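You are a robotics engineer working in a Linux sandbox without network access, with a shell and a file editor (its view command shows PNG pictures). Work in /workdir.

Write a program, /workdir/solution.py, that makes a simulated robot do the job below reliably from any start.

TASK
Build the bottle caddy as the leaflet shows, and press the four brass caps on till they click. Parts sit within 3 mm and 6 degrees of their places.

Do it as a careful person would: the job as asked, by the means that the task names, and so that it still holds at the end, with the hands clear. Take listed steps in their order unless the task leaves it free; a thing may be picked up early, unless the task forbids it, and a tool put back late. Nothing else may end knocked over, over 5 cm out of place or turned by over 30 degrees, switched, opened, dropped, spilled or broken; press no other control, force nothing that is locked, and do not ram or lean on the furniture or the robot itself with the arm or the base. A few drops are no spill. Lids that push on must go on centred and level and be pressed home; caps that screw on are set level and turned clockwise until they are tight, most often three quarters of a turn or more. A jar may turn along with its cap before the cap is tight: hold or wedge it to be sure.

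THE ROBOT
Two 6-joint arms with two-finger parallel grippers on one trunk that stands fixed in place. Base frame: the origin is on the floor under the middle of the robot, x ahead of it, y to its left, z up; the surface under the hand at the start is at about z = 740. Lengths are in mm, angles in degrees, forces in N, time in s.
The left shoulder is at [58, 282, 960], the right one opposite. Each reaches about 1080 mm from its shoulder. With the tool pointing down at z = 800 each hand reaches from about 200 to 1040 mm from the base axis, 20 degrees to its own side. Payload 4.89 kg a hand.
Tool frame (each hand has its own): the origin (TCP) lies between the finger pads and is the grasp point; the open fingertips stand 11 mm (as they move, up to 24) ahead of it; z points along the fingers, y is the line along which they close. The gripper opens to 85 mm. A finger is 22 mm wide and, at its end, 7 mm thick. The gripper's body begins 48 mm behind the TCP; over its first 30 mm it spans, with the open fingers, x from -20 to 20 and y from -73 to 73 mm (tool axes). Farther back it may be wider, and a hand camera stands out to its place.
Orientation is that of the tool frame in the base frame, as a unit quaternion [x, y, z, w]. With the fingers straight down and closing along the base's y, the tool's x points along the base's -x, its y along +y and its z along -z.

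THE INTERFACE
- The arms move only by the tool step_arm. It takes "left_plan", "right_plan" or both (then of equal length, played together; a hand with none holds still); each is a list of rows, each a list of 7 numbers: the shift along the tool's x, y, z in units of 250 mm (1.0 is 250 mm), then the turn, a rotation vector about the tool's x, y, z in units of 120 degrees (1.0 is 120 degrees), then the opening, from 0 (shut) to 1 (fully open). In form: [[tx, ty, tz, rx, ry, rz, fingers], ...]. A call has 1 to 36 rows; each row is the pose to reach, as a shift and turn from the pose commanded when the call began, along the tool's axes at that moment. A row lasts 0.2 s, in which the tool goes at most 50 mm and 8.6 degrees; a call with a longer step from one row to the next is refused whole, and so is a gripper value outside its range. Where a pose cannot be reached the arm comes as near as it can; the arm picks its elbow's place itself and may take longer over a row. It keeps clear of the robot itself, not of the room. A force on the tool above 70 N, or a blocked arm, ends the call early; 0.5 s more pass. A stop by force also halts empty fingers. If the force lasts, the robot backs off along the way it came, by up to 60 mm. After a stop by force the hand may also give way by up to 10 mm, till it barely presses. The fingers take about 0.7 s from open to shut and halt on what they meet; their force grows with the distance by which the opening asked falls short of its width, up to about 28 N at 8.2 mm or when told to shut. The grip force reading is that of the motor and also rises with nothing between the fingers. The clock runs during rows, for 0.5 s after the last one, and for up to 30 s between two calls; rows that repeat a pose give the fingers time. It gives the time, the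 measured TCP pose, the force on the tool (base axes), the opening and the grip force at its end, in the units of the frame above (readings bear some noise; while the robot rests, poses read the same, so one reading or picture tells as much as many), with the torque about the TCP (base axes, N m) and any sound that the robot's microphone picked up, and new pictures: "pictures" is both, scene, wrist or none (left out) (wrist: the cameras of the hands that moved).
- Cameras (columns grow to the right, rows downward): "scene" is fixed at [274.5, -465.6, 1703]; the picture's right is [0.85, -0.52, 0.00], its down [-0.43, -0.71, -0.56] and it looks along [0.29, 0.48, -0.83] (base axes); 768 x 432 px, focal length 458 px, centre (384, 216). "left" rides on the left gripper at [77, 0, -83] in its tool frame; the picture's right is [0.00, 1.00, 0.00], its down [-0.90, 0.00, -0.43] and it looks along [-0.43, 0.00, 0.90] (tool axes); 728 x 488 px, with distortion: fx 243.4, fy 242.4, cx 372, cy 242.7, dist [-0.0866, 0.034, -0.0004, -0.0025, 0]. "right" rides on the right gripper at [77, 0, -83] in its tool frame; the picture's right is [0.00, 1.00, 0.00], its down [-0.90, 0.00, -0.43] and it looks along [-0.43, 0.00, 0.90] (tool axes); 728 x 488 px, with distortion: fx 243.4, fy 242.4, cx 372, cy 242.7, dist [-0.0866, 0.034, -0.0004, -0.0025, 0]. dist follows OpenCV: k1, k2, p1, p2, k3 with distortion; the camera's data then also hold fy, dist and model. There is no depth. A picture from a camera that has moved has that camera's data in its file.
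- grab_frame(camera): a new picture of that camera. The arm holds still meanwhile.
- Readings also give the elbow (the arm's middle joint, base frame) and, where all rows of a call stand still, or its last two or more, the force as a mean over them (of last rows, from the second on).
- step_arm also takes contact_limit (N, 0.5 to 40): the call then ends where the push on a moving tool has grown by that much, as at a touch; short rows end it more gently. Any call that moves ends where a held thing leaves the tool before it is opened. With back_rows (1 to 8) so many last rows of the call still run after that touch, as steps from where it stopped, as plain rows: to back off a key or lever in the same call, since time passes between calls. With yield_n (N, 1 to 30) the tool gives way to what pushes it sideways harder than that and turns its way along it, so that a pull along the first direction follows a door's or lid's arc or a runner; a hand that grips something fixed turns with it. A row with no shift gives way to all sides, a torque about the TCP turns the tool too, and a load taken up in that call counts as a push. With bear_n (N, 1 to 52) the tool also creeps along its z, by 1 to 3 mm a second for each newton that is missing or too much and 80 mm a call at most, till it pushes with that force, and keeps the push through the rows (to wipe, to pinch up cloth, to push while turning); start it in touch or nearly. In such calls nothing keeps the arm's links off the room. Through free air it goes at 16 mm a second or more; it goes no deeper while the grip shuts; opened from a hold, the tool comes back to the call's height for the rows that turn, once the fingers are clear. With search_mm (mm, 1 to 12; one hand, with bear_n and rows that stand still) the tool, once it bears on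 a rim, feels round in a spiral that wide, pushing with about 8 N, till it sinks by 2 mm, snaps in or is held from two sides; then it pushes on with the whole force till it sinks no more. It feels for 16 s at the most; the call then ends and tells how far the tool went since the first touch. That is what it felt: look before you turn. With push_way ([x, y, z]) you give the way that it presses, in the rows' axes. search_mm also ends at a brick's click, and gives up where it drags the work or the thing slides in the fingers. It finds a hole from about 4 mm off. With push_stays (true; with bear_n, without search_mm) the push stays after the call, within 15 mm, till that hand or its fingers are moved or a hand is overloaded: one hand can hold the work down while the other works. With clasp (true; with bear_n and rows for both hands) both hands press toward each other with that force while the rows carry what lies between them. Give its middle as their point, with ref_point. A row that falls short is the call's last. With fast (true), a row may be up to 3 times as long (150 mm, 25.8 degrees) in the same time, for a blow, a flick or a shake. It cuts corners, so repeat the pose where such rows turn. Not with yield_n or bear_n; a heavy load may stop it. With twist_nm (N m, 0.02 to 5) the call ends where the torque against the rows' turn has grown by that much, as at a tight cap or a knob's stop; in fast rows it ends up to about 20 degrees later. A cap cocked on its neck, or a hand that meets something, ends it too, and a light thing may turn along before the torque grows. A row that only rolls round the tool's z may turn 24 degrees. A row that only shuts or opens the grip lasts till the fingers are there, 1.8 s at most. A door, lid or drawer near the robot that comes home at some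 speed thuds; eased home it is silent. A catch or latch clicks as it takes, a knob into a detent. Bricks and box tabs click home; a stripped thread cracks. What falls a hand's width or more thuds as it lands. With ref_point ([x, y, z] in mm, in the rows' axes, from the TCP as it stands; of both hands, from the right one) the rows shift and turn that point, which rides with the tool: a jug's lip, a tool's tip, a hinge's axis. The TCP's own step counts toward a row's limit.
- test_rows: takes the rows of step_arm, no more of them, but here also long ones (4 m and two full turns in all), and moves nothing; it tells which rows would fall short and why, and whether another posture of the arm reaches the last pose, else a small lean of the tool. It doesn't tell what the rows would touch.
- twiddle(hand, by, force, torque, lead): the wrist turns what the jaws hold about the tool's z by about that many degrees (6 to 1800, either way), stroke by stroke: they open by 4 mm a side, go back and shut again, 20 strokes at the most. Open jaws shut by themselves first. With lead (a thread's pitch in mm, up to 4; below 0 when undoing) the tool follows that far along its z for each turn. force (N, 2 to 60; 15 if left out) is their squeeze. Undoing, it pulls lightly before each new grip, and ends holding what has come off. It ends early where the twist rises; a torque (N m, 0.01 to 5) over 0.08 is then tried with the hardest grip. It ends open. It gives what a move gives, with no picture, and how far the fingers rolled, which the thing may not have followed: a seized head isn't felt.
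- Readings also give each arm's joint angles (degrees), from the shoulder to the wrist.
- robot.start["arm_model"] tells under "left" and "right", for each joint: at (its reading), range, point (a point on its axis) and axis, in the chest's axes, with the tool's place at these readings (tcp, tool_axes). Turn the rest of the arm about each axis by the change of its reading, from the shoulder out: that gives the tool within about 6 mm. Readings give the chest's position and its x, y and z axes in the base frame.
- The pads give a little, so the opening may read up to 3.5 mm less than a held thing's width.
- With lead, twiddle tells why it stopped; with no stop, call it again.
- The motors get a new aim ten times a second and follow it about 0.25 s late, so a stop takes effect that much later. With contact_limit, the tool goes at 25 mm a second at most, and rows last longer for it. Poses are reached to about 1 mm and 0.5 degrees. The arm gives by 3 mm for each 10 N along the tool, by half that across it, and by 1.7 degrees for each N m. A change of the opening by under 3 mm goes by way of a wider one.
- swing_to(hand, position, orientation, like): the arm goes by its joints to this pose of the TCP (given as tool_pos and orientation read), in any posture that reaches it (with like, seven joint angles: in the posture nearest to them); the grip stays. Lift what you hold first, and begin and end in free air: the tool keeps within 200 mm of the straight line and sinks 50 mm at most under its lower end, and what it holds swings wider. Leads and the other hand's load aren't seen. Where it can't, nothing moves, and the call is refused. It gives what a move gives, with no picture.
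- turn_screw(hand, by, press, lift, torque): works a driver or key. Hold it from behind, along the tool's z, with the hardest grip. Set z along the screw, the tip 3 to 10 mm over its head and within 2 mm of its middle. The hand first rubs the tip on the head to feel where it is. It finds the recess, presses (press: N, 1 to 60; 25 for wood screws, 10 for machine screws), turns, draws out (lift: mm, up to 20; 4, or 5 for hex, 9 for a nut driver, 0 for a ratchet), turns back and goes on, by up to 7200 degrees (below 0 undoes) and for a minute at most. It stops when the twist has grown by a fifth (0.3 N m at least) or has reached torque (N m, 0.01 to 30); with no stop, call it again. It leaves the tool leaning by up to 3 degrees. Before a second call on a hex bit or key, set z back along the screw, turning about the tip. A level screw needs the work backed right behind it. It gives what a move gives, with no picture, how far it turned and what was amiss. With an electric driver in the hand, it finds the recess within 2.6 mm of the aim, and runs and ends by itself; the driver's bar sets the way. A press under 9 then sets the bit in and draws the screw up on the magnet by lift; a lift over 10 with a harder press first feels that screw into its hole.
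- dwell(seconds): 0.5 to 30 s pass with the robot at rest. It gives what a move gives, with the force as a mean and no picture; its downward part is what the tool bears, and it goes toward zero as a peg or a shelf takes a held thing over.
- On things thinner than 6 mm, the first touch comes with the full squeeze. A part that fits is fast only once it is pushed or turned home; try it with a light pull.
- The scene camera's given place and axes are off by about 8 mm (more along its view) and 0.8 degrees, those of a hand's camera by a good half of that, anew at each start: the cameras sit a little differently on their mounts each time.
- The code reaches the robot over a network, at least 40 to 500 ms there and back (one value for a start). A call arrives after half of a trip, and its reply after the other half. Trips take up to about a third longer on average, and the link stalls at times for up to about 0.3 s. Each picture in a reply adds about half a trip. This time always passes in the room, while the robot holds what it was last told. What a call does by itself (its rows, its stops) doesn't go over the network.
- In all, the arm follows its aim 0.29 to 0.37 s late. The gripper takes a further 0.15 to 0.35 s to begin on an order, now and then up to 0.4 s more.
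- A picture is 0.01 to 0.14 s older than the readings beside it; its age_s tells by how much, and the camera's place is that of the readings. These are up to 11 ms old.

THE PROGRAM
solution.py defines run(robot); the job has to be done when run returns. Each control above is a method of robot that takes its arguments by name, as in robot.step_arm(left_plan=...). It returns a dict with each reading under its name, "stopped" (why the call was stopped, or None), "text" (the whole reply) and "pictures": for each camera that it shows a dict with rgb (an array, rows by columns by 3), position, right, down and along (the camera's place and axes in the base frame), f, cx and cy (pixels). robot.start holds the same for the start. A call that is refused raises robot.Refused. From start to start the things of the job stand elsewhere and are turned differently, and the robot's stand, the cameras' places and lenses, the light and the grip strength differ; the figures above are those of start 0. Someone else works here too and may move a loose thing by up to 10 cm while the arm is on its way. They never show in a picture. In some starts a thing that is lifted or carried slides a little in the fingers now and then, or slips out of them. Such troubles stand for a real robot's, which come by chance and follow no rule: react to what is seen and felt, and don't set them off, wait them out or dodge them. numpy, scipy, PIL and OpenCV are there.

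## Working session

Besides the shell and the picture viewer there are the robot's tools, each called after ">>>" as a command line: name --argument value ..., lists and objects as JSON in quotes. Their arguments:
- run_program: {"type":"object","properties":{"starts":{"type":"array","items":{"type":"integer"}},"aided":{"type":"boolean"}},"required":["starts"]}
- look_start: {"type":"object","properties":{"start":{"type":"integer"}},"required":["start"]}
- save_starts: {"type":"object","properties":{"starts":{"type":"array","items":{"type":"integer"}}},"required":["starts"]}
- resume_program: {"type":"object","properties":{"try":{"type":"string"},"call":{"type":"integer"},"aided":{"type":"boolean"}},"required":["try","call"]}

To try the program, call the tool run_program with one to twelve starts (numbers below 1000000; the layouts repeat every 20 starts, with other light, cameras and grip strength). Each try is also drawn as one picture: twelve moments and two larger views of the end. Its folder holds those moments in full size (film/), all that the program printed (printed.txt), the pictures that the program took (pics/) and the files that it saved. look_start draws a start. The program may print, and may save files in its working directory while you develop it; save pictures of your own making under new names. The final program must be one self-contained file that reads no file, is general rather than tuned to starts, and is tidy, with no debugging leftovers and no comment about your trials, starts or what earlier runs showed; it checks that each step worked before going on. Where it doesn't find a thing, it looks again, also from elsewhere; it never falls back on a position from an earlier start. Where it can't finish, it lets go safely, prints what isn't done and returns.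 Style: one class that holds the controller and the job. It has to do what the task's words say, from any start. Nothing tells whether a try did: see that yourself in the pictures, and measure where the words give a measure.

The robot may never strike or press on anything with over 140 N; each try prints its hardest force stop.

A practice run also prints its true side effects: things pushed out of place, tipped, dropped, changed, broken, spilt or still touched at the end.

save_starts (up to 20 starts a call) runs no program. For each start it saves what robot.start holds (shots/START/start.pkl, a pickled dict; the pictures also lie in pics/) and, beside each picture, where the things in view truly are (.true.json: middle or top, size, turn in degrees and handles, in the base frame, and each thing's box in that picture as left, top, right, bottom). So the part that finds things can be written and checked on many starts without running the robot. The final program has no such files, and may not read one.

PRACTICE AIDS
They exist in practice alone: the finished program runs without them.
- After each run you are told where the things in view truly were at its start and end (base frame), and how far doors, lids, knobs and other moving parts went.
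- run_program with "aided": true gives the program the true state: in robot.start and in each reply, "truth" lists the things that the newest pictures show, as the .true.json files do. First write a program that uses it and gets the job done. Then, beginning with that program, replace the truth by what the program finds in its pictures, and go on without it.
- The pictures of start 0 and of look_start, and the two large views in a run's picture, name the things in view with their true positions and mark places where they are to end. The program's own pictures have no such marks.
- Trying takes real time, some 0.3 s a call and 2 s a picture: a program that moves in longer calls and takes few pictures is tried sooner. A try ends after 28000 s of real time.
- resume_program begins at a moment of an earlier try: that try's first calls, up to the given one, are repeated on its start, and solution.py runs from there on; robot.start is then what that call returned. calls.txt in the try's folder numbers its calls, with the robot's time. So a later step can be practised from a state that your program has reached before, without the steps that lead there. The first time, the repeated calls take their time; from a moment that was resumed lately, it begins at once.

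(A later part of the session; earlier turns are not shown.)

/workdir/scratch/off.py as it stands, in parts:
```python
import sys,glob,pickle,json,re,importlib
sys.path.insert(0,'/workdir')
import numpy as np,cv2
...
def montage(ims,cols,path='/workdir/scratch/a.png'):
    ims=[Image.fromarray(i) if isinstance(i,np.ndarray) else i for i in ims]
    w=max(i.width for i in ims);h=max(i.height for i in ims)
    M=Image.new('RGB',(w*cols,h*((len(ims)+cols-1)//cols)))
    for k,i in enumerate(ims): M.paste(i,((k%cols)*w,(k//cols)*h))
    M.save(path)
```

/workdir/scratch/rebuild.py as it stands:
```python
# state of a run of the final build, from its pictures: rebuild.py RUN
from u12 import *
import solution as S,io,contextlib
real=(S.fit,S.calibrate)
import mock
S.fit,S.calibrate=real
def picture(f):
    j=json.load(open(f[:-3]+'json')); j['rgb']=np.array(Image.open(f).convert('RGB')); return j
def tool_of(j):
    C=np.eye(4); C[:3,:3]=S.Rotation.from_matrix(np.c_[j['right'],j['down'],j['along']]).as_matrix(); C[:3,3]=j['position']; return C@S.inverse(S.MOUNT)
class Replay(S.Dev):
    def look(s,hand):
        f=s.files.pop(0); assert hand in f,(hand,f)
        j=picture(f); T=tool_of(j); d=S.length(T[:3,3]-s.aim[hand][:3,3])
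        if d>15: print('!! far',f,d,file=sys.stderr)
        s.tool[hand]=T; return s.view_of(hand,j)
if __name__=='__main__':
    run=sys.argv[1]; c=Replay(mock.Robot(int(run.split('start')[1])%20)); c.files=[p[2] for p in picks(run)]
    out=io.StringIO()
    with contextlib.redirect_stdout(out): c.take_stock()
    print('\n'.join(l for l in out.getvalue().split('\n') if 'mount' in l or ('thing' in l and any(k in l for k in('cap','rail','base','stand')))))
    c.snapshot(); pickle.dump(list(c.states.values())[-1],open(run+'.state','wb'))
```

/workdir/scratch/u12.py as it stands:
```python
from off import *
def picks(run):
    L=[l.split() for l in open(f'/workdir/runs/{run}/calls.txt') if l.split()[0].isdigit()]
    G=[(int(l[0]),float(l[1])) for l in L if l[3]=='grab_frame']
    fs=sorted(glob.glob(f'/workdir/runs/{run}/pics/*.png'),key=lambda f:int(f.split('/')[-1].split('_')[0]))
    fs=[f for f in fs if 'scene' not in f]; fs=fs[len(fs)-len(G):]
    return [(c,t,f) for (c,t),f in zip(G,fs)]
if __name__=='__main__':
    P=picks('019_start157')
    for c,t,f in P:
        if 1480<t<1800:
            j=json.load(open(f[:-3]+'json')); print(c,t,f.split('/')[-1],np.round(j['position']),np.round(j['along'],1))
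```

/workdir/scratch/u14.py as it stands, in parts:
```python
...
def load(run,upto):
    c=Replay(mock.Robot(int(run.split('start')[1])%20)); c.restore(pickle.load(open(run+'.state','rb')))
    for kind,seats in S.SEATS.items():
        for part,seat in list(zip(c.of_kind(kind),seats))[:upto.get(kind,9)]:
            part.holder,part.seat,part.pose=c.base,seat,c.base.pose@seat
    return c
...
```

>>> run_program --starts '[161,165,167,169,170,172,173,178,196,195]' --aided false

```text
start 161: the program ran to its end; ended at 1574 s after 754 calls; force stops 0; side effects: none; picture: runs/024_start161/film.png
truly, at the start (base frame, mm): caddy base middle [644.0, -31.0, 750.0], turned -4.0 degrees; corner post middle [520.0, -200.0, 811.0], turned 90.0 degrees; corner post middle [580.0, -200.0, 811.0], turned 90.0 degrees; corner post middle [640.0, -200.0, 811.0], turned 90.0 degrees; corner post middle [700.0, -200.0, 811.0], turned 90.0 degrees; slotted divider middle [610.0, 195.0, 789.0], turned 0.0 degrees; short side middle [610.0, 269.0, 794.0], turned 0.0 degrees; long side middle [610.0, 343.0, 794.0], turned 0.0 degrees; slotted divider middle [610.0, 232.0, 789.0], turned 0.0 degrees; short side middle [610.0, 306.0, 794.0], turned 0.0 degrees; long side middle [610.0, 380.0, 794.0], turned 0.0 degrees; handle board middle [610.0, 417.0, 850.0], turned 0.0 degrees; long rail middle [577.0, -387.0, 748.0], turned 2.0 degrees; short rail middle [612.0, -257.0, 748.0], turned -1.0 degrees; long rail middle [710.0, -458.0, 748.0], turned -1.0 degrees; short rail middle [645.0, -321.0, 748.0], turned -170.0 degrees
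truly, at the end (base frame, mm): caddy base middle [644.0, -30.0, 750.0], turned -4.0 degrees; corner post middle [521.0, -102.0, 811.0], turned -4.0 degrees; corner post middle [767.0, 41.0, 811.0], turned 176.0 degrees; corner post middle [755.0, -119.0, 811.0], turned 85.0 degrees; corner post middle [533.0, 58.0, 811.0], turned -94.0 degrees; slotted divider middle [681.0, -33.0, 792.0], turned -94.0 degrees; short side middle [761.0, -38.0, 804.0], turned -94.0 degrees; long side middle [650.0, 50.0, 804.0], turned -4.0 degrees; slotted divider middle [606.0, -28.0, 792.0], turned -94.0 degrees; short side middle [527.0, -21.0, 804.0], turned -94.0 degrees; long side middle [637.0, -111.0, 804.0], turned -4.0 degrees; handle board middle [643.0, -31.0, 860.0], turned -4.0 degrees; long rail middle [638.0, -110.0, 858.0], turned -4.0 degrees; short rail middle [527.0, -22.0, 858.0], turned 85.0 degrees; long rail middle [650.0, 50.0, 858.0], turned -4.0 degrees; short rail middle [760.0, -39.0, 858.0], turned -94.0 degrees
Trouble: the cap slipped out of the fingers.
The caddy is built and all four caps clicked.

start 165: the program ran to its end; ended at 1364 s after 720 calls; force stops 0; side effects: none; picture: runs/024_start165/film.png
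truly, at the start (base frame, mm): caddy base middle [602.0, 48.0, 750.0], turned -74.0 degrees; corner post middle [420.0, -150.0, 811.0], turned 90.0 degrees; corner post middle [480.0, -150.0, 811.0], turned 90.0 degrees; corner post middle [540.0, -150.0, 811.0], turned 90.0 degrees; corner post middle [600.0, -150.0, 811.0], turned 90.0 degrees; slotted divider middle [510.0, 245.0, 789.0], turned 0.0 degrees; short side middle [510.0, 319.0, 794.0], turned 0.0 degrees; long side middle [510.0, 393.0, 794.0], turned 0.0 degrees; slotted divider middle [510.0, 282.0, 789.0], turned 0.0 degrees; short side middle [510.0, 356.0, 794.0], turned 0.0 degrees; long side middle [510.0, 430.0, 794.0], turned 0.0 degrees; handle board middle [510.0, 467.0, 850.0], turned 0.0 degrees; long rail middle [596.0, -317.0, 748.0], turned -179.0 degrees; short rail middle [448.0, -475.0, 748.0], turned 27.0 degrees; long rail middle [534.0, -382.0, 748.0], turned 0.0 degrees; short rail middle [431.0, -235.0, 748.0], turned -7.0 degrees
truly, at the end (base frame, mm): caddy base middle [600.0, 47.0, 750.0], turned -75.0 degrees; corner post middle [492.0, 140.0, 811.0], turned -75.0 degrees; corner post middle [553.0, -86.0, 811.0], turned 15.0 degrees; corner post middle [708.0, -45.0, 811.0], turned 105.0 degrees; slotted divider middle [589.0, 84.0, 792.0], turned 15.0 degrees; short side middle [569.0, 161.0, 804.0], turned 15.0 degrees; long side middle [678.0, 68.0, 804.0], turned -75.0 degrees; slotted divider middle [609.0, 10.0, 792.0], turned 15.0 degrees; short side middle [631.0, -65.0, 804.0], turned 15.0 degrees; long side middle [522.0, 27.0, 804.0], turned -75.0 degrees; handle board middle [599.0, 47.0, 860.0], turned -75.0 degrees; long rail middle [678.0, 68.0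, 858.0], turned -75.0 degrees; short rail middle [631.0, -65.0, 858.0], turned 15.0 degrees; long rail middle [522.0, 26.0, 858.0], turned 105.0 degrees; short rail middle [569.0, 160.0, 858.0], turned 15.0 degrees; post cap middle [708.0, -45.0, 876.0], turned 54.0 degrees
The caddy is built and all four caps clicked.

start 167: the program ran to its end; ended at 1574 s after 677 calls; force stops 0; side effects: none; picture: runs/024_start167/film.png
truly, at the start (base frame, mm): caddy base middle [604.0, 6.0, 750.0], turned -79.0 degrees; corner post middle [520.0, -200.0, 811.0], turned 90.0 degrees; corner post middle [580.0, -200.0, 811.0], turned 90.0 degrees; corner post middle [640.0, -200.0, 811.0], turned 90.0 degrees; corner post middle [700.0, -200.0, 811.0], turned 90.0 degrees; slotted divider middle [610.0, 195.0, 789.0], turned 0.0 degrees; short side middle [610.0, 269.0, 794.0], turned 0.0 degrees; long side middle [610.0, 343.0, 794.0], turned 0.0 degrees; slotted divider middle [610.0, 232.0, 789.0], turned 0.0 degrees; short side middle [610.0, 306.0, 794.0], turned 0.0 degrees; long side middle [610.0, 380.0, 794.0], turned 0.0 degrees; handle board middle [610.0, 417.0, 850.0], turned 0.0 degrees; long rail middle [619.0, -402.0, 748.0], turned 2.0 degrees; short rail middle [630.0, -256.0, 748.0], turned 1.0 degrees; long rail middle [573.0, -479.0, 748.0], turned 9.0 degrees; short rail middle [719.0, -317.0, 748.0], turned 174.0 degrees
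truly, at the end (base frame, mm): caddy base middle [604.0, 6.0, 750.0], turned -79.0 degrees; corner post middle [547.0, -124.0, 812.0], turned 11.0 degrees; corner post middle [705.0, -95.0, 811.0], turned 100.0 degrees; corner post middle [504.0, 107.0, 812.0], turned -79.0 degrees; slotted divider middle [597.0, 44.0, 792.0], turned 11.0 degrees; short side middle [583.0, 121.0, 804.0], turned 10.0 degrees; long side middle [683.0, 20.0, 804.0], turned -79.0 degrees; slotted divider middle [611.0, -31.0, 792.0], turned 11.0 degrees; short side middle [626.0, -110.0, 804.0], turned 10.0 degrees; long side middle [526.0, -9.0, 804.0], turned -79.0 degrees; handle board middle [604.0, 7.0, 860.0], turned -79.0 degrees; long rail middle [684.0, 21.0, 858.0], turned 101.0 degrees; short rail middle [626.0, -109.0, 858.0], turned 10.0 degrees; long rail middle [525.0, -9.0, 858.0], turned 101.0 degrees; short rail middle [583.0, 121.0, 858.0], turned -169.0 degrees; post cap middle [705.0, -95.0, 876.0], turned -69.0 degrees
The caddy is built and all four caps clicked.

start 169: the program ran to its end; ended at 1674 s after 782 calls; force stops 0; side effects: none; picture: runs/024_start169/film.png
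truly, at the start (base frame, mm): caddy base middle [601.0, -6.0, 750.0], turned -90.0 degrees; corner post middle [470.0, -200.0, 811.0], turned 90.0 degrees; corner post middle [530.0, -200.0, 811.0], turned 90.0 degrees; corner post middle [590.0, -200.0, 811.0], turned 90.0 degrees; corner post middle [650.0, -200.0, 811.0], turned 90.0 degrees; slotted divider middle [560.0, 195.0, 789.0], turned 0.0 degrees; short side middle [560.0, 269.0, 794.0], turned 0.0 degrees; long side middle [560.0, 343.0, 794.0], turned 0.0 degrees; slotted divider middle [560.0, 232.0, 789.0], turned 0.0 degrees; short side middle [560.0, 306.0, 794.0], turned 0.0 degrees; long side middle [560.0, 380.0, 794.0], turned 0.0 degrees; handle board middle [560.0, 417.0, 850.0], turned 0.0 degrees; long rail middle [740.0, -204.0, 748.0], turned 92.0 degrees; short rail middle [600.0, -247.0, 748.0], turned 1.0 degrees; long rail middle [720.0, -456.0, 748.0], turned 167.0 degrees; short rail middle [615.0, -309.0, 748.0], turned 2.0 degrees
truly, at the end (base frame, mm): caddy base middle [601.0, -7.0, 750.0], turned -90.0 degrees; corner post middle [522.0, -124.0, 811.0], turned 1.0 degrees; corner post middle [682.0, -124.0, 811.0], turned 90.0 degrees; corner post middle [681.0, 110.0, 811.0], turned -180.0 degrees; corner post middle [521.0, 110.0, 811.0], turned -90.0 degrees; slotted divider middle [601.0, 31.0, 792.0], turned 0.0 degrees; short side middle [601.0, 110.0, 804.0], turned 0.0 degrees; long side middle [681.0, -8.0, 804.0], turned -90.0 degrees; slotted divider middle [601.0, -45.0, 792.0], turned 0.0 degrees; short side middle [602.0, -124.0, 804.0], turned 0.0 degrees; long side middle [521.0, -7.0, 804.0], turned -90.0 degrees; handle board middle [600.0, -7.0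, 860.0], turned -90.0 degrees; long rail middle [521.0, -7.0, 858.0], turned -90.0 degrees; short rail middle [602.0, -124.0, 858.0], turned 0.0 degrees; long rail middle [681.0, -7.0, 858.0], turned -90.0 degrees; short rail middle [601.0, 110.0, 858.0], turned 0.0 degrees
Trouble: the cap slipped out of the fingers.
Trouble: the cap is not where it was.
The caddy is built and all four caps clicked.

start 170: the program ran to its end; ended at 1741 s after 739 calls; force stops 0; side effects: none; picture: runs/024_start170/film.png
truly, at the start (base frame, mm): caddy base middle [653.0, 89.0, 750.0], turned 86.0 degrees; corner post middle [470.0, -100.0, 811.0], turned 90.0 degrees; corner post middle [530.0, -100.0, 811.0], turned 90.0 degrees; corner post middle [590.0, -100.0, 811.0], turned 90.0 degrees; corner post middle [650.0, -100.0, 811.0], turned 90.0 degrees; slotted divider middle [560.0, 295.0, 789.0], turned 0.0 degrees; short side middle [560.0, 369.0, 794.0], turned 0.0 degrees; long side middle [560.0, 443.0, 794.0], turned 0.0 degrees; slotted divider middle [560.0, 332.0, 789.0], turned 0.0 degrees; short side middle [560.0, 406.0, 794.0], turned 0.0 degrees; long side middle [560.0, 480.0, 794.0], turned 0.0 degrees; handle board middle [560.0, 517.0, 850.0], turned 0.0 degrees; long rail middle [607.0, -278.0, 748.0], turned -3.0 degrees; short rail middle [645.0, -160.0, 748.0], turned 11.0 degrees; long rail middle [625.0, -401.0, 748.0], turned -179.0 degrees; short rail middle [418.0, -76.0, 748.0], turned 91.0 degrees
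truly, at the end (base frame, mm): caddy base middle [653.0, 89.0, 750.0], turned 86.0 degrees; corner post middle [581.0, 212.0, 812.0], turned -94.0 degrees; corner post middle [724.0, -33.0, 811.0], turned 86.0 degrees; corner post middle [565.0, -22.0, 812.0], turned -4.0 degrees; slotted divider middle [655.0, 127.0, 792.0], turned -4.0 degrees; short side middle [660.0, 206.0, 804.0], turned -4.0 degrees; long side middle [733.0, 84.0, 804.0], turned -94.0 degrees; slotted divider middle [650.0, 51.0, 792.0], turned -4.0 degrees; short side middle [645.0, -28.0, 804.0], turned -4.0 degrees; long side middle [573.0, 95.0, 804.0], turned -94.0 degrees; handle board middle [652.0, 88.0, 860.0], turned -94.0 degrees; long rail middle [732.0, 83.0, 858.0], turned 86.0 degrees; short rail middle [645.0, -27.0, 858.0], turned -4.0 degrees; long rail middle [573.0, 95.0, 858.0], turned -94.0 degrees; short rail middle [661.0, 206.0, 858.0], turned 176.0 degrees; post cap middle [581.0, 211.0, 876.0], turned 117.0 degrees
Trouble: the cap is not where it was.
The caddy is built and all four caps clicked.

start 172: the program ran to its end; ended at 1636 s after 725 calls; force stops 0; side effects: none; picture: runs/024_start172/film.png
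truly, at the start (base frame, mm): caddy base middle [560.0, 208.0, 750.0], turned -4.0 degrees; corner post middle [520.0, -50.0, 811.0], turned 90.0 degrees; corner post middle [580.0, -50.0, 811.0], turned 90.0 degrees; corner post middle [640.0, -50.0, 811.0], turned 90.0 degrees; corner post middle [700.0, -50.0, 811.0], turned 90.0 degrees; slotted divider middle [610.0, 345.0, 789.0], turned 0.0 degrees; short side middle [610.0, 419.0, 794.0], turned 0.0 degrees; long side middle [610.0, 493.0, 794.0], turned 0.0 degrees; slotted divider middle [610.0, 382.0, 789.0], turned 0.0 degrees; short side middle [610.0, 456.0, 794.0], turned 0.0 degrees; long side middle [610.0, 530.0, 794.0], turned 0.0 degrees; handle board middle [610.0, 567.0, 850.0], turned 0.0 degrees; long rail middle [606.0, -219.0, 748.0], turned 0.0 degrees; short rail middle [752.0, 12.0, 748.0], turned 82.0 degrees; long rail middle [602.0, -278.0, 748.0], turned -3.0 degrees; short rail middle [672.0, -396.0, 748.0], turned 161.0 degrees
truly, at the end (base frame, mm): caddy base middle [560.0, 207.0, 750.0], turned -4.0 degrees; corner post middle [672.0, 119.0, 811.0], turned 86.0 degrees; corner post middle [682.0, 279.0, 811.0], turned 176.0 degrees; corner post middle [449.0, 296.0, 811.0], turned -94.0 degrees; corner post middle [437.0, 136.0, 811.0], turned -4.0 degrees; slotted divider middle [598.0, 204.0, 792.0], turned -94.0 degrees; short side middle [677.0, 198.0, 804.0], turned -94.0 degrees; long side middle [565.0, 287.0, 804.0], turned -4.0 degrees; slotted divider middle [522.0, 210.0, 792.0], turned -94.0 degrees; short side middle [443.0, 216.0, 804.0], turned -94.0 degrees; long side middle [554.0, 127.0, 804.0], turned -4.0 degrees; handle board middle [560.0, 207.0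, 860.0], turned -4.0 degrees; long rail middle [566.0, 288.0, 858.0], turned -4.0 degrees; short rail middle [444.0, 216.0, 858.0], turned -94.0 degrees; long rail middle [554.0, 127.0, 858.0], turned -4.0 degrees; short rail middle [677.0, 199.0, 858.0], turned -94.0 degrees
Trouble: the short rail does not sit well.
The caddy is built and all four caps clicked.

start 173: the program ran to its end; ended at 2397 s after 1092 calls; force stops 0; side effects: bc cap1 on the floor; picture: runs/024_start173/film.png
truly, at the start (base frame, mm): caddy base middle [662.0, 155.0, 750.0], turned -88.0 degrees; corner post middle [570.0, -50.0, 811.0], turned 90.0 degrees; corner post middle [630.0, -50.0, 811.0], turned 90.0 degrees; corner post middle [690.0, -50.0, 811.0], turned 90.0 degrees; corner post middle [750.0, -50.0, 811.0], turned 90.0 degrees; slotted divider middle [660.0, 345.0, 789.0], turned 0.0 degrees; short side middle [660.0, 419.0, 794.0], turned 0.0 degrees; long side middle [660.0, 493.0, 794.0], turned 0.0 degrees; slotted divider middle [660.0, 382.0, 789.0], turned 0.0 degrees; short side middle [660.0, 456.0, 794.0], turned 0.0 degrees; long side middle [660.0, 530.0, 794.0], turned 0.0 degrees; handle board middle [660.0, 567.0, 850.0], turned 0.0 degrees; long rail middle [772.0, -198.0, 748.0], turned -178.0 degrees; short rail middle [811.0, -19.0, 748.0], turned 78.0 degrees; long rail middle [665.0, -264.0, 748.0], turned -5.0 degrees; short rail middle [577.0, -400.0, 748.0], turned 18.0 degrees
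truly, at the end (base frame, mm): caddy base middle [662.0, 155.0, 750.0], turned -88.0 degrees; corner post middle [737.0, 276.0, 812.0], turned -178.0 degrees; corner post middle [577.0, 269.0, 811.0], turned -88.0 degrees; corner post middle [747.0, 42.0, 811.0], turned 93.0 degrees; corner post middle [587.0, 35.0, 811.0], turned 2.0 degrees; slotted divider middle [660.0, 194.0, 792.0], turned 2.0 degrees; short side middle [657.0, 273.0, 804.0], turned 2.0 degrees; long side middle [742.0, 159.0, 804.0], turned -88.0 degrees; slotted divider middle [663.0, 118.0, 792.0], turned 2.0 degrees; short side middle [667.0, 38.0, 804.0], turned 2.0 degrees; long side middle [582.0, 153.0, 804.0], turned -88.0 degrees; handle board middle [662.0, 156.0, 860.0], turned -87.0 degrees; long rail middle [742.0, 158.0, 858.0], turned -88.0 degrees; short rail middle [657.0, 272.0, 858.0], turned -178.0 degrees; long rail middle [582.0, 152.0, 858.0], turned 92.0 degrees; short rail middle [667.0, 38.0, 858.0], turned 2.0 degrees
Trouble: the cap is not where it was.
Trouble: the cap is not where it was.
Trouble: the cap is not where it was.
The caddy is built and all four caps clicked.

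start 178: the program ran to its end; ended at 2284 s after 909 calls; force stops 0; side effects: none; picture: runs/024_start178/film.png
truly, at the start (base frame, mm): caddy base middle [571.0, 39.0, 750.0], turned 18.0 degrees; corner post middle [420.0, -150.0, 811.0], turned 90.0 degrees; corner post middle [480.0, -150.0, 811.0], turned 90.0 degrees; corner post middle [540.0, -150.0, 811.0], turned 90.0 degrees; corner post middle [600.0, -150.0, 811.0], turned 90.0 degrees; slotted divider middle [510.0, 245.0, 789.0], turned 0.0 degrees; short side middle [510.0, 319.0, 794.0], turned 0.0 degrees; long side middle [510.0, 393.0, 794.0], turned 0.0 degrees; slotted divider middle [510.0, 282.0, 789.0], turned 0.0 degrees; short side middle [510.0, 356.0, 794.0], turned 0.0 degrees; long side middle [510.0, 430.0, 794.0], turned 0.0 degrees; handle board middle [510.0, 467.0, 850.0], turned 0.0 degrees; long rail middle [509.0, -314.0, 748.0], turned -2.0 degrees; short rail middle [325.0, -178.0, 748.0], turned -81.0 degrees; long rail middle [614.0, -380.0, 748.0], turned 5.0 degrees; short rail middle [544.0, -267.0, 748.0], turned 0.0 degrees
truly, at the end (base frame, mm): caddy base middle [570.0, 39.0, 750.0], turned 18.0 degrees; corner post middle [483.0, -73.0, 812.0], turned 18.0 degrees; corner post middle [434.0, 80.0, 811.0], turned -72.0 degrees; corner post middle [706.0, -2.0, 812.0], turned 107.0 degrees; corner post middle [657.0, 151.0, 811.0], turned -162.0 degrees; slotted divider middle [606.0, 51.0, 792.0], turned -72.0 degrees; short side middle [682.0, 75.0, 804.0], turned -72.0 degrees; long side middle [546.0, 116.0, 804.0], turned 18.0 degrees; slotted divider middle [534.0, 28.0, 792.0], turned -72.0 degrees; short side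 middle [459.0, 3.0, 804.0], turned -72.0 degrees; long side middle [594.0, -37.0, 804.0], turned -162.0 degrees; handle board middle [570.0, 40.0, 860.0], turned 18.0 degrees; long rail middle [594.0, -38.0, 858.0], turned -162.0 degrees; short rail middle [458.0, 4.0, 858.0], turned -72.0 degrees; long rail middle [546.0, 115.0, 858.0], turned 18.0 degrees; short rail middle [681.0, 75.0, 858.0], turned 108.0 degrees
Trouble: the long side did not go in.
Trouble: the short rail slipped out of the fingers.
The caddy is built and all four caps clicked.

start 196: the program ran to its end; ended at 1505 s after 655 calls; force stops 0; side effects: none; picture: runs/024_start196/film.png
truly, at the start (base frame, mm): caddy base middle [537.0, 5.0, 750.0], turned -89.0 degrees; corner post middle [520.0, -200.0, 811.0], turned 90.0 degrees; corner post middle [580.0, -200.0, 811.0], turned 90.0 degrees; corner post middle [640.0, -200.0, 811.0], turned 90.0 degrees; corner post middle [700.0, -200.0, 811.0], turned 90.0 degrees; slotted divider middle [610.0, 195.0, 789.0], turned 0.0 degrees; short side middle [610.0, 269.0, 794.0], turned 0.0 degrees; long side middle [610.0, 343.0, 794.0], turned 0.0 degrees; slotted divider middle [610.0, 232.0, 789.0], turned 0.0 degrees; short side middle [610.0, 306.0, 794.0], turned 0.0 degrees; long side middle [610.0, 380.0, 794.0], turned 0.0 degrees; handle board middle [610.0, 417.0, 850.0], turned 0.0 degrees; long rail middle [613.0, -380.0, 748.0], turned -4.0 degrees; short rail middle [599.0, -252.0, 748.0], turned 4.0 degrees; long rail middle [607.0, -446.0, 748.0], turned -8.0 degrees; short rail middle [580.0, -316.0, 748.0], turned -10.0 degrees
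truly, at the end (base frame, mm): caddy base middle [537.0, 5.0, 750.0], turned -89.0 degrees; corner post middle [455.0, 121.0, 811.0], turned -89.0 degrees; corner post middle [619.0, -111.0, 811.0], turned 91.0 degrees; corner post middle [459.0, -114.0, 811.0], turned 1.0 degrees; slotted divider middle [536.0, 42.0, 792.0], turned 1.0 degrees; short side middle [534.0, 121.0, 804.0], turned 1.0 degrees; long side middle [617.0, 5.0, 804.0], turned -89.0 degrees; slotted divider middle [537.0, -34.0, 792.0], turned 1.0 degrees; short side middle [539.0, -113.0, 804.0], turned 1.0 degrees; long side middle [456.0, 3.0, 804.0], turned -89.0 degrees; handle board middle [537.0, 4.0, 860.0], turned -90.0 degrees; long rail middle [456.0, 3.0, 858.0], turned 91.0 degrees; short rail middle [538.0, -113.0, 858.0], turned 1.0 degrees; long rail middle [617.0, 6.0, 858.0], turned 91.0 degrees; short rail middle [535.0, 121.0, 858.0], turned 1.0 degrees; post cap middle [615.0, 123.0, 876.0], turned 141.0 degrees
The caddy is built and all four caps clicked.

start 195: the program ran to its end; ended at 1324 s after 648 calls; force stops 0; side effects: none; picture: runs/024_start195/film.png
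truly, at the start (base frame, mm): caddy base middle [492.0, 61.0, 750.0], turned 47.0 degrees; corner post middle [420.0, -150.0, 811.0], turned 90.0 degrees; corner post middle [480.0, -150.0, 811.0], turned 90.0 degrees; corner post middle [540.0, -150.0, 811.0], turned 90.0 degrees; corner post middle [600.0, -150.0, 811.0], turned 90.0 degrees; slotted divider middle [510.0, 245.0, 789.0], turned 0.0 degrees; short side middle [510.0, 319.0, 794.0], turned 0.0 degrees; long side middle [510.0, 393.0, 794.0], turned 0.0 degrees; slotted divider middle [510.0, 282.0, 789.0], turned 0.0 degrees; short side middle [510.0, 356.0, 794.0], turned 0.0 degrees; long side middle [510.0, 430.0, 794.0], turned 0.0 degrees; handle board middle [510.0, 467.0, 850.0], turned 0.0 degrees; long rail middle [538.0, -317.0, 748.0], turned -3.0 degrees; short rail middle [521.0, -216.0, 748.0], turned -1.0 degrees; long rail middle [685.0, -432.0, 748.0], turned -161.0 degrees; short rail middle [525.0, -270.0, 748.0], turned 0.0 degrees
truly, at the end (base frame, mm): caddy base middle [492.0, 60.0, 750.0], turned 47.0 degrees; corner post middle [471.0, -80.0, 811.0], turned 47.0 degrees; corner post middle [354.0, 28.0, 811.0], turned -43.0 degrees; corner post middle [630.0, 92.0, 811.0], turned 138.0 degrees; corner post middle [512.0, 201.0, 811.0], turned -132.0 degrees; slotted divider middle [517.0, 88.0, 792.0], turned -43.0 degrees; short side middle [571.0, 147.0, 804.0], turned -42.0 degrees; long side middle [432.0, 114.0, 804.0], turned 48.0 degrees; slotted divider middle [466.0, 32.0, 792.0], turned -43.0 degrees; short side middle [413.0, -27.0, 804.0], turned -42.0 degrees; long side middle [551.0, 6.0, 804.0], turned -133.0 degrees; handle board middle [492.0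, 60.0, 860.0], turned 48.0 degrees; long rail middle [551.0, 5.0, 858.0], turned 47.0 degrees; short rail middle [571.0, 146.0, 858.0], turned 137.0 degrees; long rail middle [432.0, 115.0, 858.0], turned -133.0 degrees; short rail middle [413.0, -27.0, 858.0], turned -42.0 degrees
The caddy is built and all four caps clicked.
```

```bash
cd /workdir && cmp solution.py scratch/final_v11.py && echo same && cat runs/024_start173/printed.txt && cd scratch && python3 - <<'E'
from u12 import *
for c,t,f in picks('024_start173'):
    if t>1150:
        j=json.load(open(f[:-3]+'json')); print(c,t,f.split('/')[-1][:-4],np.round(j['position']).astype(int),end=' | ')
E
```

```text
same
Trouble: the cap is not where it was.
Trouble: the cap is not where it was.
Trouble: the cap is not where it was.
The caddy is built and all four caps clicked.
581 1160.4 631_left [ 322  305 1100] | 585 1172.6 635_left [ 504 -122  947] | 587 1174.3 637_left [ 503 -122  893] | 595 1189.0 645_left [ 546  342 1044] | 598 1196.4 648_right [ 659  -26 1097] | 600 1199.2 650_left [550 271 998] | 602 1202.4 652_right [660 -28 999] | 613 1222.7 664_right [660 -28 999] | 617 1232.8 668_right [ 473 -433  953] | 619 1234.5 670_right [ 474 -433  898] | 626 1245.5 677_right [ 562  -36 1047] | 629 1252.3 680_left [ 662  340 1099] | 631 1255.4 682_right [559  34 999] | 633 1258.0 684_left [663 341 999] | 645 1279.7 696_left [663 341 999] | 649 1293.1 701_left [ 490 -158  950] | 651 1294.8 703_left [ 491 -158  894] | 658 1308.9 710_left [ 655  343 1056] | 661 1317.1 713_right [ 838   -7 1010] | 663 1320.0 715_left [ 660  274 1007] | 665 1323.0 717_right [ 839   -8 1009] | 678 1350.0 730_right [ 675 -363  949] | 680 1351.7 732_right [ 675 -363  894] | 687 1366.5 740_right [ 472  298 1053] | 690 1375.0 743_left [ 769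  500 1011] | 692 1377.6 745_right [ 501  266 1006] | 694 1380.1 747_left [ 769  500 1011] | 705 1405.4 758_right [ 335 -300  948] | 708 1413.5 761_left [ 554 -204 1068] | 710 1416.3 763_left [ 411  -82 1119] | 712 1419.1 765_left [ 273 -203 1120] | 714 1424.0 767_left [ 412 -340 1068] | 718 1437.5 772_right [ 552 -398 1069] | 720 1440.4 774_right [ 413 -520 1070] | 722 1443.2 776_right [ 271 -400 1068] | 724 1448.3 778_right [ 411 -262 1069] | 727 1466.5 781_left [ 818   84 1010] | 729 1470.6 783_left [ 643   84 1010] | 731 1476.7 785_left [ 732   -2 1059] | 734 1487.1 788_right [ 820  -39 1011] | 736 1490.2 790_right [ 732 -116  960] | 738 1493.2 792_right [ 642  -40 1060] | 740 1498.1 794_right [ 732   46 1010] | 743 1518.5 798_left [ 569 -279 1071] | 745 1521.3 800_left [ 431 -162 1070] | 747 1524.4 802_left [ 242 -164 1120] | 749 1530.8 804_left [ 430 -420 1068] | 752 1543.0 807_right [ 572 -479 1068] | 754 1545.9 809_right [ 434 -600 1069] | 756 1548.7 811_right [ 292 -481 1068] | 758 1553.8 813_right [ 431 -344 1070] | 761 1568.7 816_left [ 721    4 1009] | 763 1571.6 818_left [ 632   78 1011] | 765 1574.4 820_left [ 543    2 1012] | 767 1579.4 822_left [633 -85 960] | 770 1590.4 825_right [ 722 -123  961] | 772 1593.2 828_right [ 632 -199  960] | 774 1596.0 830_right [ 544 -122  961] | 776 1601.2 832_right [632 -34 961] | 780 1630.7 836_left [498 436 929] | 784 1642.3 840_left [ 603  402 1071] | 786 1645.2 842_left [ 461  523 1073] | 788 1648.0 844_left [ 322  401 1072] | 790 1653.1 846_left [ 464  264 1070] | 793 1662.1 849_right [ 604  206 1071] | 795 1664.9 851_right [ 464   84 1069] | 797 1668.6 853_right [ 323  203 1069] | 799 1674.7 855_right [ 464  343 1069] | 802 1693.5 859_left [ 843  334 1048] | 804 1696.3 861_left [ 755  410 1047] | 806 1699.2 863_left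 [ 667  332 1047] | 808 1704.2 865_left [ 757  246 1046] | 811 1713.0 868_right [ 747  117 1098] | 813 1715.8 870_right [ 708   88 1097] | 815 1718.5 872_right [ 635  176 1046] | 817 1724.5 874_right [ 708  250 1148] | 821 1752.1 878_left [389 360 953] | 823 1753.9 880_left [390 359 899] | 831 1772.8 888_left [ 498 -140  896] | 832 1773.1 889_right [ 570 -480  892] | 836 1778.6 894_left [ 498 -140  848] | 837 1778.8 895_right [ 570 -480  892] | 844 1795.8 902_left [ 699  -78 1070] | 846 1798.6 904_left [ 560   42 1071] | 848 1801.5 906_left [ 419  -78 1071] | 850 1806.6 908_left [ 561 -215 1070] | 853 1816.5 911_right [ 702 -274 1069] | 855 1819.3 913_right [ 563 -395 1068] | 857 1822.1 915_right [ 422 -275 1068] | 859 1827.2 917_right [ 561 -138 1070] | 862 1845.5 920_left [ 656 -115  942] | 864 1848.3 922_left [566 -40 942] | 866 1851.4 924_left [ 478 -117  992] | 868 1856.2 926_left [ 567 -203  942] | 871 1866.2 929_right [ 658 -241  941] | 873 1869.0 931_right [ 570 -318  940] | 875 1871.9 933_right [ 481 -241  940] | 877 1877.0 936_right [ 569 -155  941] | 881 1894.7 940_left [ 530 -112  952] | 883 1896.4 942_left [ 531 -111  898] | 889 1905.7 948_left [ 674  -31 1054] | 891 1911.8 950_right [ 853 -241 1011] | 893 1914.2 952_left [ 667   39 1006] | 895 1917.1 954_right [ 853 -241 1011] | 907 1942.5 966_left [383 325 951] | 910 1949.9 969_left [ 602  422 1072] | 912 1952.7 971_left [ 460  543 1070] | 914 1955.6 973_left [ 320  423 1071] | 916 1960.7 975_left [ 460  286 1071] | 919 1969.8 978_right [ 603  226 1072] | 921 1972.6 980_right [ 463  105 1122] | 923 1975.5 982_right [ 324  227 1073] | 925 1981.6 985_right [ 463  363 1073] | 928 2001.1 988_left [ 814  339 1066] | 930 2004.0 990_left [ 726  415 1067] | 932 2006.8 992_left [ 637  339 1067] | 934 2011.9 994_left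 [ 725  252 1067] | 937 2021.5 997_right [ 729  126 1115] | 939 2026.3 999_right [ 716  125 1068] | 941 2029.2 1001_right [ 617  191 1067] | 943 2034.9 1003_right [ 701  274 1119] | 947 2063.0 1007_left [588 397 968] | 949 2064.7 1009_left [619 373 928] | 957 2085.8 1017_left [ 558 -238  924] | 958 2086.0 1019_right [ 642 -534  898] | 970 2112.7 1031_left [ 674 -153 1070] | 972 2115.6 1033_left [ 533  -30 1069] | 974 2118.4 1035_left [ 394 -152 1069] | 976 2123.5 1037_left [ 534 -289 1070] | 979 2133.8 1040_right [ 680 -349 1071] | 981 2137.4 1042_right [ 539 -471 1070] | 983 2140.3 1044_right [ 400 -350 1070] | 985 2145.3 1046_right [ 540 -212 1071] | 988 2161.3 1049_left [ 626 -187  939] | 990 2164.1 1051_left [ 539 -111  939] | 992 2167.3 1053_left [ 451 -187  988] | 994 2172.2 1055_left [ 540 -274  989] | 997 2182.5 1058_right [ 632 -312  939] | 999 2185.4 1060_right [ 544 -389  940] | 1001 2188.2 1062_right [ 456 -311  940] | 1003 2193.2 1064_right [ 545 -226  941] | 1006 2207.8 1068_right [ 660 -188  925] | 1008 2209.5 1070_right [ 618 -211  899] | 1017 2230.1 1079_right [ 539 -297  848] | 1018 2230.4 1080_left [726  54 998] | 1028 2248.0 1090_left [ 674  -78 1069] | 1030 2250.8 1092_left [ 534   42 1069] | 1032 2253.7 1094_left [ 393  -79 1068] | 1034 2258.7 1096_left [ 536 -216 1068] | 1038 2270.5 1100_right [ 675 -274 1068] | 1040 2273.4 1102_right [ 536 -395 1070] | 1042 2276.2 1104_right [ 395 -275 1069] | 1044 2281.3 1106_right [ 534 -138 1070] | 1047 2297.1 1109_left [ 626 -112  938] | 1049 2300.0 1111_left [535 -35 941] | 1051 2303.1 1113_left [ 446 -112 1040] | 1053 2307.9 1115_left [ 536 -199  990] | 1056 2317.9 1118_right [ 623 -235  941] | 1058 2320.7 1120_right [ 536 -312  940] | 1060 2323.6 1123_right [ 446 -236  941] | 1062 2329.8 1125_right [ 536 -150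  940] | 1066 2348.3 1129_left [ 468 -139  946] | 1068 2350.0 1131_left [ 468 -138  892] | 1075 2361.1 1138_left [ 513  -37 1053] | 1077 2367.6 1140_right [ 781 -194 1009] | 1079 2369.9 1142_left [ 510   32 1007] | 1081 2372.8 1144_right [ 781 -195 1009] | 
```

View /workdir/runs/024_start173/film.png

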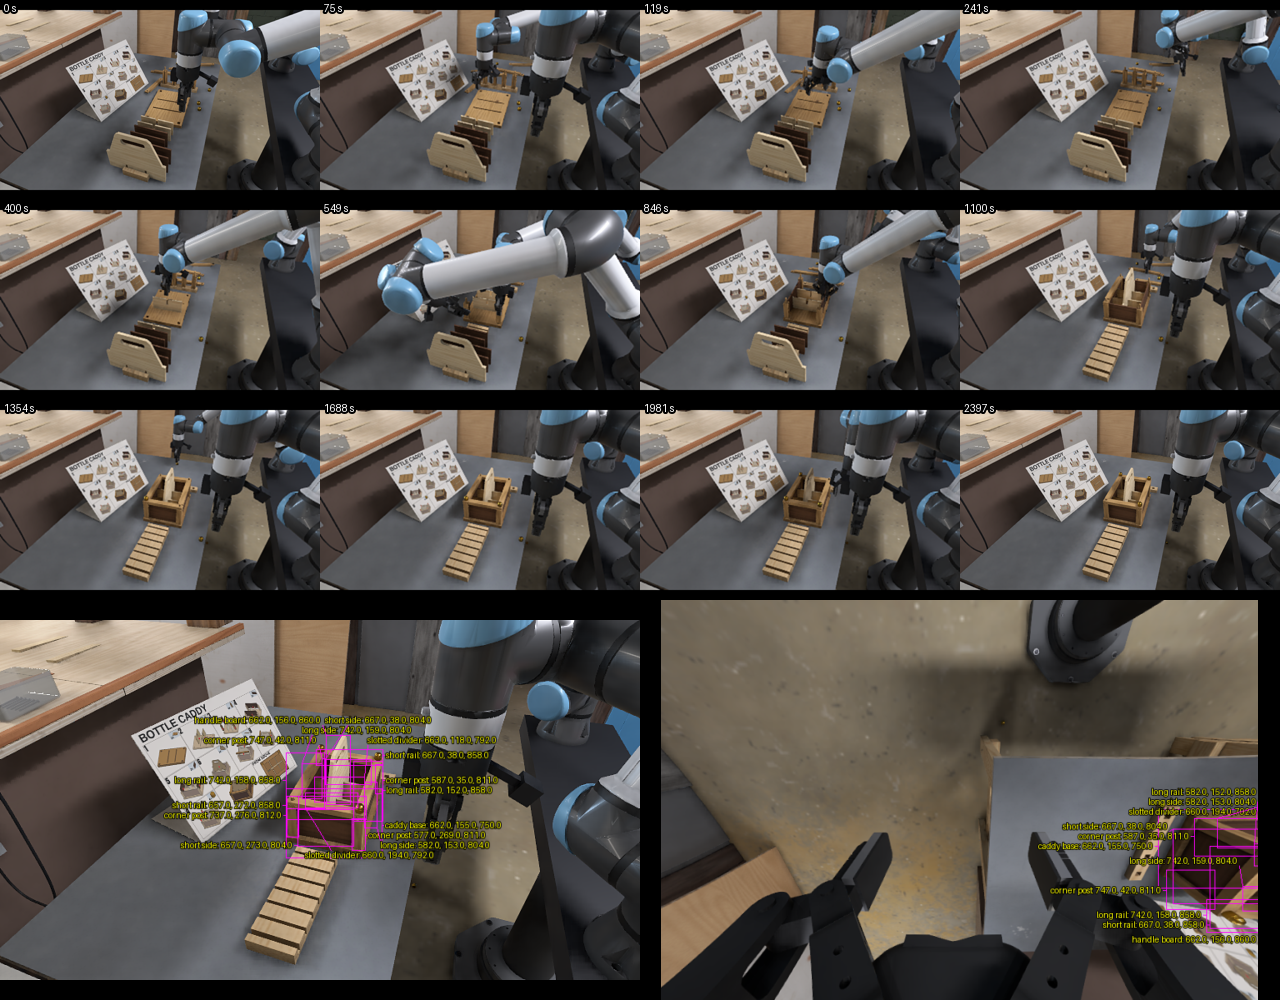

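```bash
cd /workdir/scratch && export OMP_NUM_THREADS=1 && python3 - <<'E'
from off import *
R='/workdir/runs/024_start173/pics/'
ims=[]
for f in ('668_right','730_right','758_right','863_left','878_left','966_left','1007_left','1009_left','1142_left'):
    im=Image.open(R+f+'.png').convert('RGB').resize((582,390)); ImageDraw.Draw(im).text((3,3),f,fill=(255,255,0)); ims.append(im)
montage(ims,3)
E
sed -n '153,213p' ../src/b3_stray.py
```

```text
def close_fit(views, form, guess, spread, others):
    """A fit to the clearest views that loses support if they show little of the shape."""
    found = fit(clearest(views, placed(guess, form.skin), others, 5), form, guess, spread, others, guess @ pose(form.middle))
    found.support *= min(1, found.count / len(form.points))
    return found


def best_fit(views, form, guesses, others):
    """The best of the fits from some guesses, with all freedom to turn. One that hovers or sinks into things loses support."""
    radii = np.array([np.linalg.norm(np.cross(form.corners - form.middle, axis), axis=1).max() for axis in np.eye(3)])
    fits = [close_fit(views, form, guess, np.r_[2, 2, 2, 150 / radii], others) for guess in guesses]
    for found in fits:
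        found.support *= np.clip(1.03 - 0.012 * abs(clearance(placed(found.pose, form.skin), others)), 0.75, 1)
    return surest(fits)


def stray_wood(views, form, known):
    """Fits of a wooden part that may lie anyhow."""
    guesses = matches(form, *strange_edges(views, known), known, 10)
    fits = [best_fit(views, form, [guess, laid_flat(form, guess)], known.solids) for guess in guesses]
    fits = sorted(fits, key=lambda found: -found.support)[:2]
    starts = [found.pose for found in fits] + [laid_flat(form, found.pose) for found in fits[:1]]
    return [best_fit(views, form, [set_down(form, start @ turn, 8) for turn in look_alikes(form)], known.solids) for start in starts]


def brass_spots(view):
    """Rays to the small brassy patches of a picture, and how much each stands out."""
    rgb = view.rgb.astype(np.float32)
    tint = (rgb[..., 1] - rgb[..., 2]) / (rgb.sum(2) + 30)
    spots = cv2.GaussianBlur(tint, (0, 0), 4) - cv2.GaussianBlur(tint, (0, 0), 11)
    rows, columns = np.nonzero(spots == cv2.dilate(spots, np.ones((15, 15))))
    best = np.argsort(-spots[rows, columns])[:25]
    return SimpleNamespace(eye=view.camera[:3, 3], sights=rays(view, np.c_[columns, rows][best]), strengths=spots[rows, columns][best])


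def brass_places(views, known):
    """Points at which several views show something small and brassy, off the known things; the surest first."""
    spots, points, places = [brass_spots(view) for view in views], [], []
    for a, b in combinations(spots, 2):
        across = np.cross(np.cross(a.sights[:, None], b.sights), b.sights)
        reach = (across @ (b.eye - a.eye)) / ((across * a.sights[:, None]).sum(2) + 1e-9)
        points.append((a.eye + reach[..., None] * a.sights[:, None])[reach > 50])
    points = np.concatenate(points)
    points = points[(points[:, 2] > TABLE + 2) & (points[:, 2] < TABLE + 160)]
    misses = [np.linalg.norm(np.cross((points - each.eye)[:, None], each.sights), axis=2) for each in spots]
    votes = sum((np.exp(-0.5 * (miss / 3.5) ** 2) * each.strengths).max(1) for miss, each in zip(misses, spots))
    for point in points[np.argsort(-votes)[:300]]:
        if all(length(point - other) > 15 for other in places) and 3 < clearance(point[None], known.solids) < 22:
            places.append(point)
    return places


def stray_caps(views, form, known):
    """Fits of a cap that may stand upright or upside down, or lie on its side."""
    fits = []
    for place in brass_places(views, known)[:3]:
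        turns = [pose(), pose(pitch=180)] + [pose(yaw=yaw, pitch=90) for yaw in range(0, 360, 45)]
        guesses = [min((raised(pose(place) @ turn @ pose((0, 0, -9)), height) for height in range(-12, 6)),
                       key=lambda guess: abs(clearance(placed(guess, form.corners), known.solids))) for turn in turns]
        fits.append(best_fit(views, form, guesses, known.solids))
    return fits
```

View /workdir/scratch/a.png

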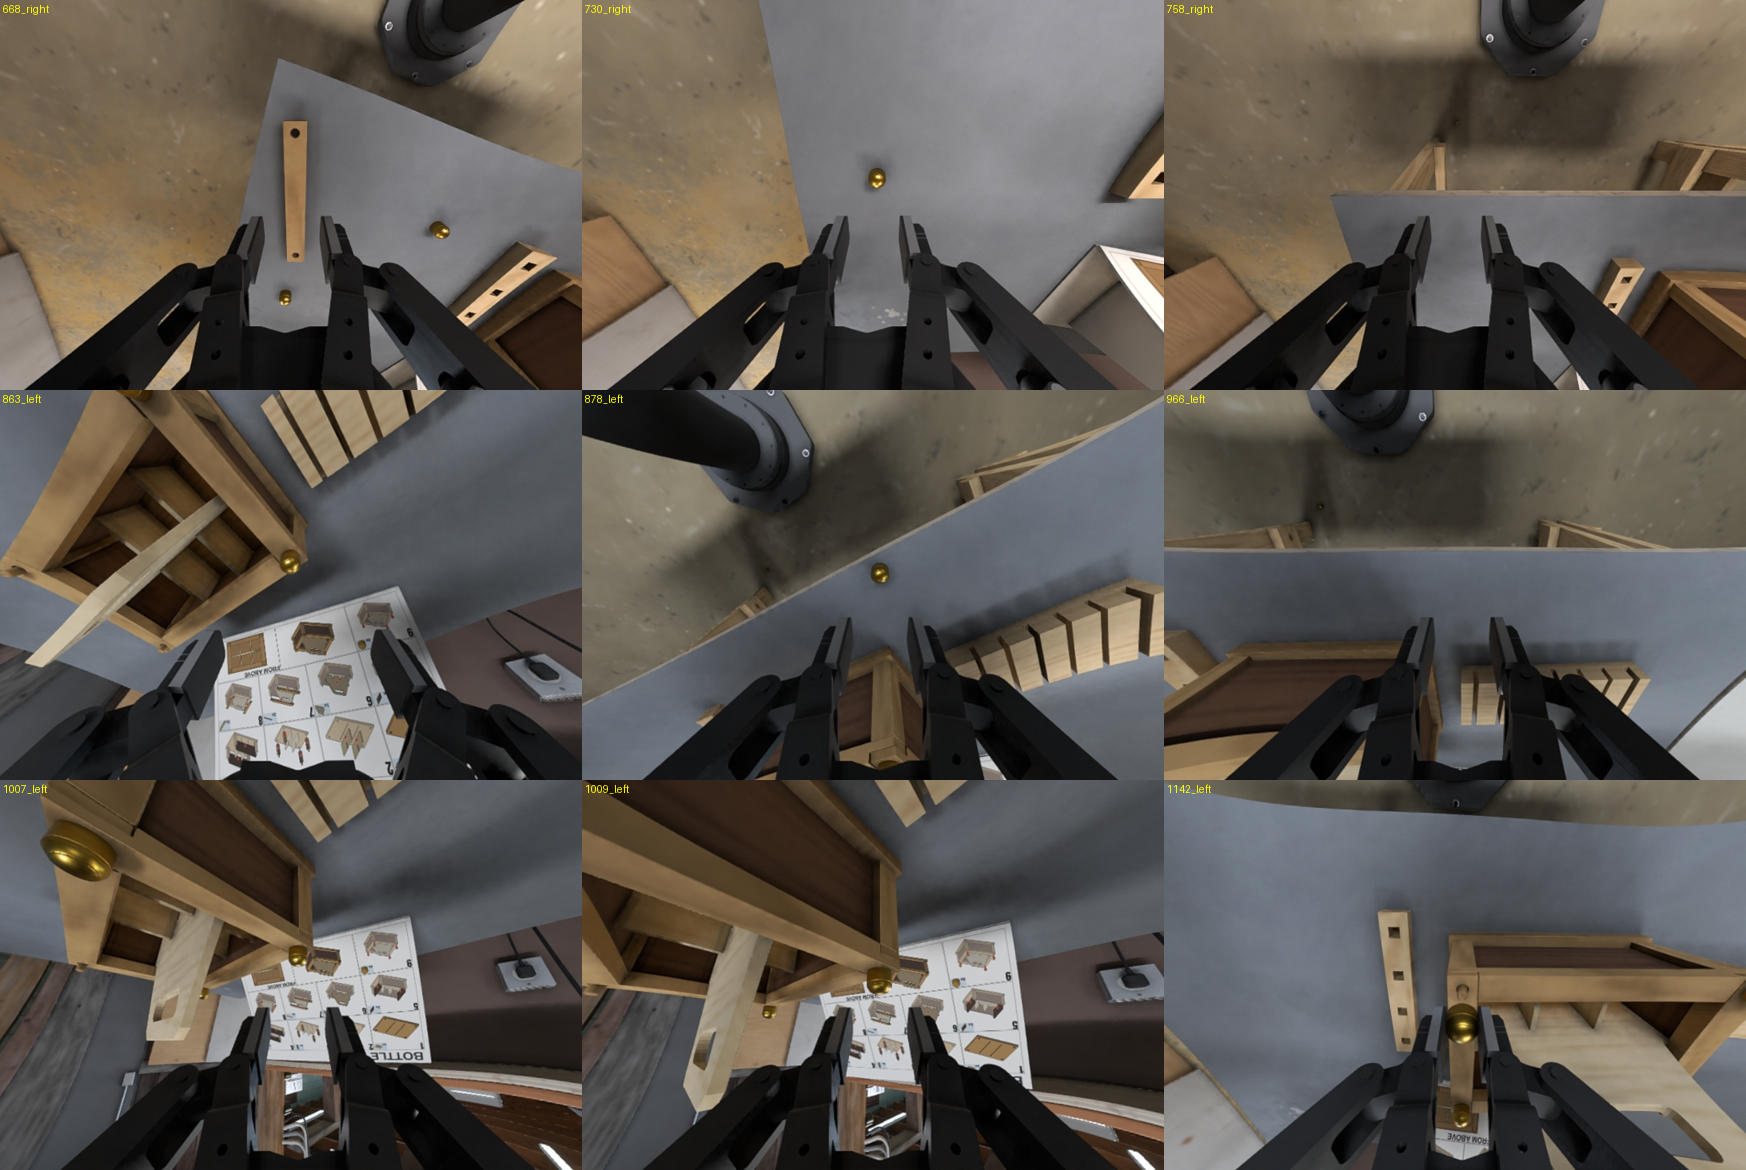

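```bash
cd /workdir && export OMP_NUM_THREADS=1 && cp solution.py scratch/final_v11.py && sh build.sh dev_log.py && cp solution.py scratch/devsol.py && cp scratch/final_v11.py solution.py && cd scratch && mkdir -p dev && cp devsol.py dev/solution.py && sed -i "s#^sys.path.insert(0,'/workdir')#sys.path.insert(0,'/workdir/scratch/dev')#" off.py && (timeout 100 python3 rebuild.py 024_start173 > o0.txt 2>&1 &) ; python3 - <<'E'
from u12 import *
ims=[]
for c,t,f in picks('024_start173'):
    if t<420:
        j=json.load(open(f[:-3]+'json'))
        if t>125: print(c,t,f.split('/')[-1][:-4],np.round(j['position']).astype(int),end=' | ')
        if 165<t<330 and j['position'][1]<-60 or (t<40 and 'right' in f and j['position'][0]<450):
            im=Image.open(f).convert('RGB').resize((437,293)); ImageDraw.Draw(im).text((3,3),'%s %s'%(t,f.split('/')[-1]),fill=(255,255,0)); ims.append(im)
montage(ims[:16],4)
E
sleep 40; cat o0.txt
```

```text
59 158.9 074_left [828  67 948] | 61 160.7 076_left [828  68 892] | 69 178.9 086_left [ 519 -126  894] | 70 179.1 087_right [ 614 -427  890] | 81 211.7 100_right [503  47 962] | 83 213.3 102_right [495  34 909] | 92 234.3 113_right [ 358 -298  911] | 93 234.6 114_left [510 -19 989] | 99 242.5 121_right [ 359 -301  860] | 100 242.8 122_left [510 -19 989] | 107 264.3 130_left [480 132 965] | 109 266.0 132_left [467 137 913] | 118 288.7 143_left [ 562 -147  913] | 119 288.9 144_right [ 820 -349  889] | 129 315.9 155_left [ 491 -108  963] | 131 317.7 157_left [476 -84 915] | 139 335.9 166_left [447 332 922] | 140 336.2 167_right [654  95 889] | 151 357.9 179_left [ 580  273 1020] | 153 359.9 181_left [582 344 964] | 160 371.8 188_left [582 120 975] | 162 377.0 191_right [ 661 -108  924] | 164 379.4 193_left [583 191 928] | 166 381.2 195_right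 [ 660 -108  924] | 175 395.1 204_right [ 660 -108  924] | 178 402.2 208_left [ 583  313 1020] | 180 404.1 210_left [582 381 966] | 187 415.8 217_left [585 184 985] | Traceback (most recent call last):
  File "/workdir/scratch/rebuild.py", line 20, in <module>
    with contextlib.redirect_stdout(out): c.take_stock()
                                          ~~~~~~~~~~~~^^
  File "/workdir/scratch/dev/solution.py", line 2252, in take_stock
    self.tag='survey'; super().take_stock()
                       ~~~~~~~~~~~~~~~~~~^^
  File "/workdir/scratch/dev/solution.py", line 1376, in take_stock
    self.find(self.furniture.values(), views)
    ~~~~~~~~~^^^^^^^^^^^^^^^^^^^^^^^^^^^^^^^^
  File "/workdir/scratch/dev/solution.py", line 1322, in find
    for views, area in self.searches(lost[0], views) if lost else ():
                       ^^^^^^^^^^^^^^^^^^^^^^^^^^^^^^^^^^^^^^^^^^^^^
  File "/workdir/scratch/dev/solution.py", line 1298, in searches
    yield self.survey(shift), WORK_AREA
          ~~~~~~~~~~~^^^^^^^
  File "/workdir/scratch/dev/solution.py", line 2189, in survey
    return super().survey(shift)
           ~~~~~~~~~~~~~~^^^^^^^
  File "/workdir/scratch/dev/solution.py", line 1286, in survey
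    return [view for hand in HANDS for view in self.look_down(hand, np.add(SURVEY[hand], shift))]
                                               ~~~~~~~~~~~~~~^^^^^^^^^^^^^^^^^^^^^^^^^^^^^^^^^^^
  File "/workdir/scratch/dev/solution.py", line 1282, in look_down
    return [self.look(hand) for x, y in spots
            ~~~~~~~~~^^^^^^
  File "/workdir/scratch/rebuild.py", line 13, in look
    f=s.files.pop(0); assert hand in f,(hand,f)
                             ^^^^^^^^^
AssertionError: ('left', '/workdir/runs/024_start173/pics/025_right.png')
```

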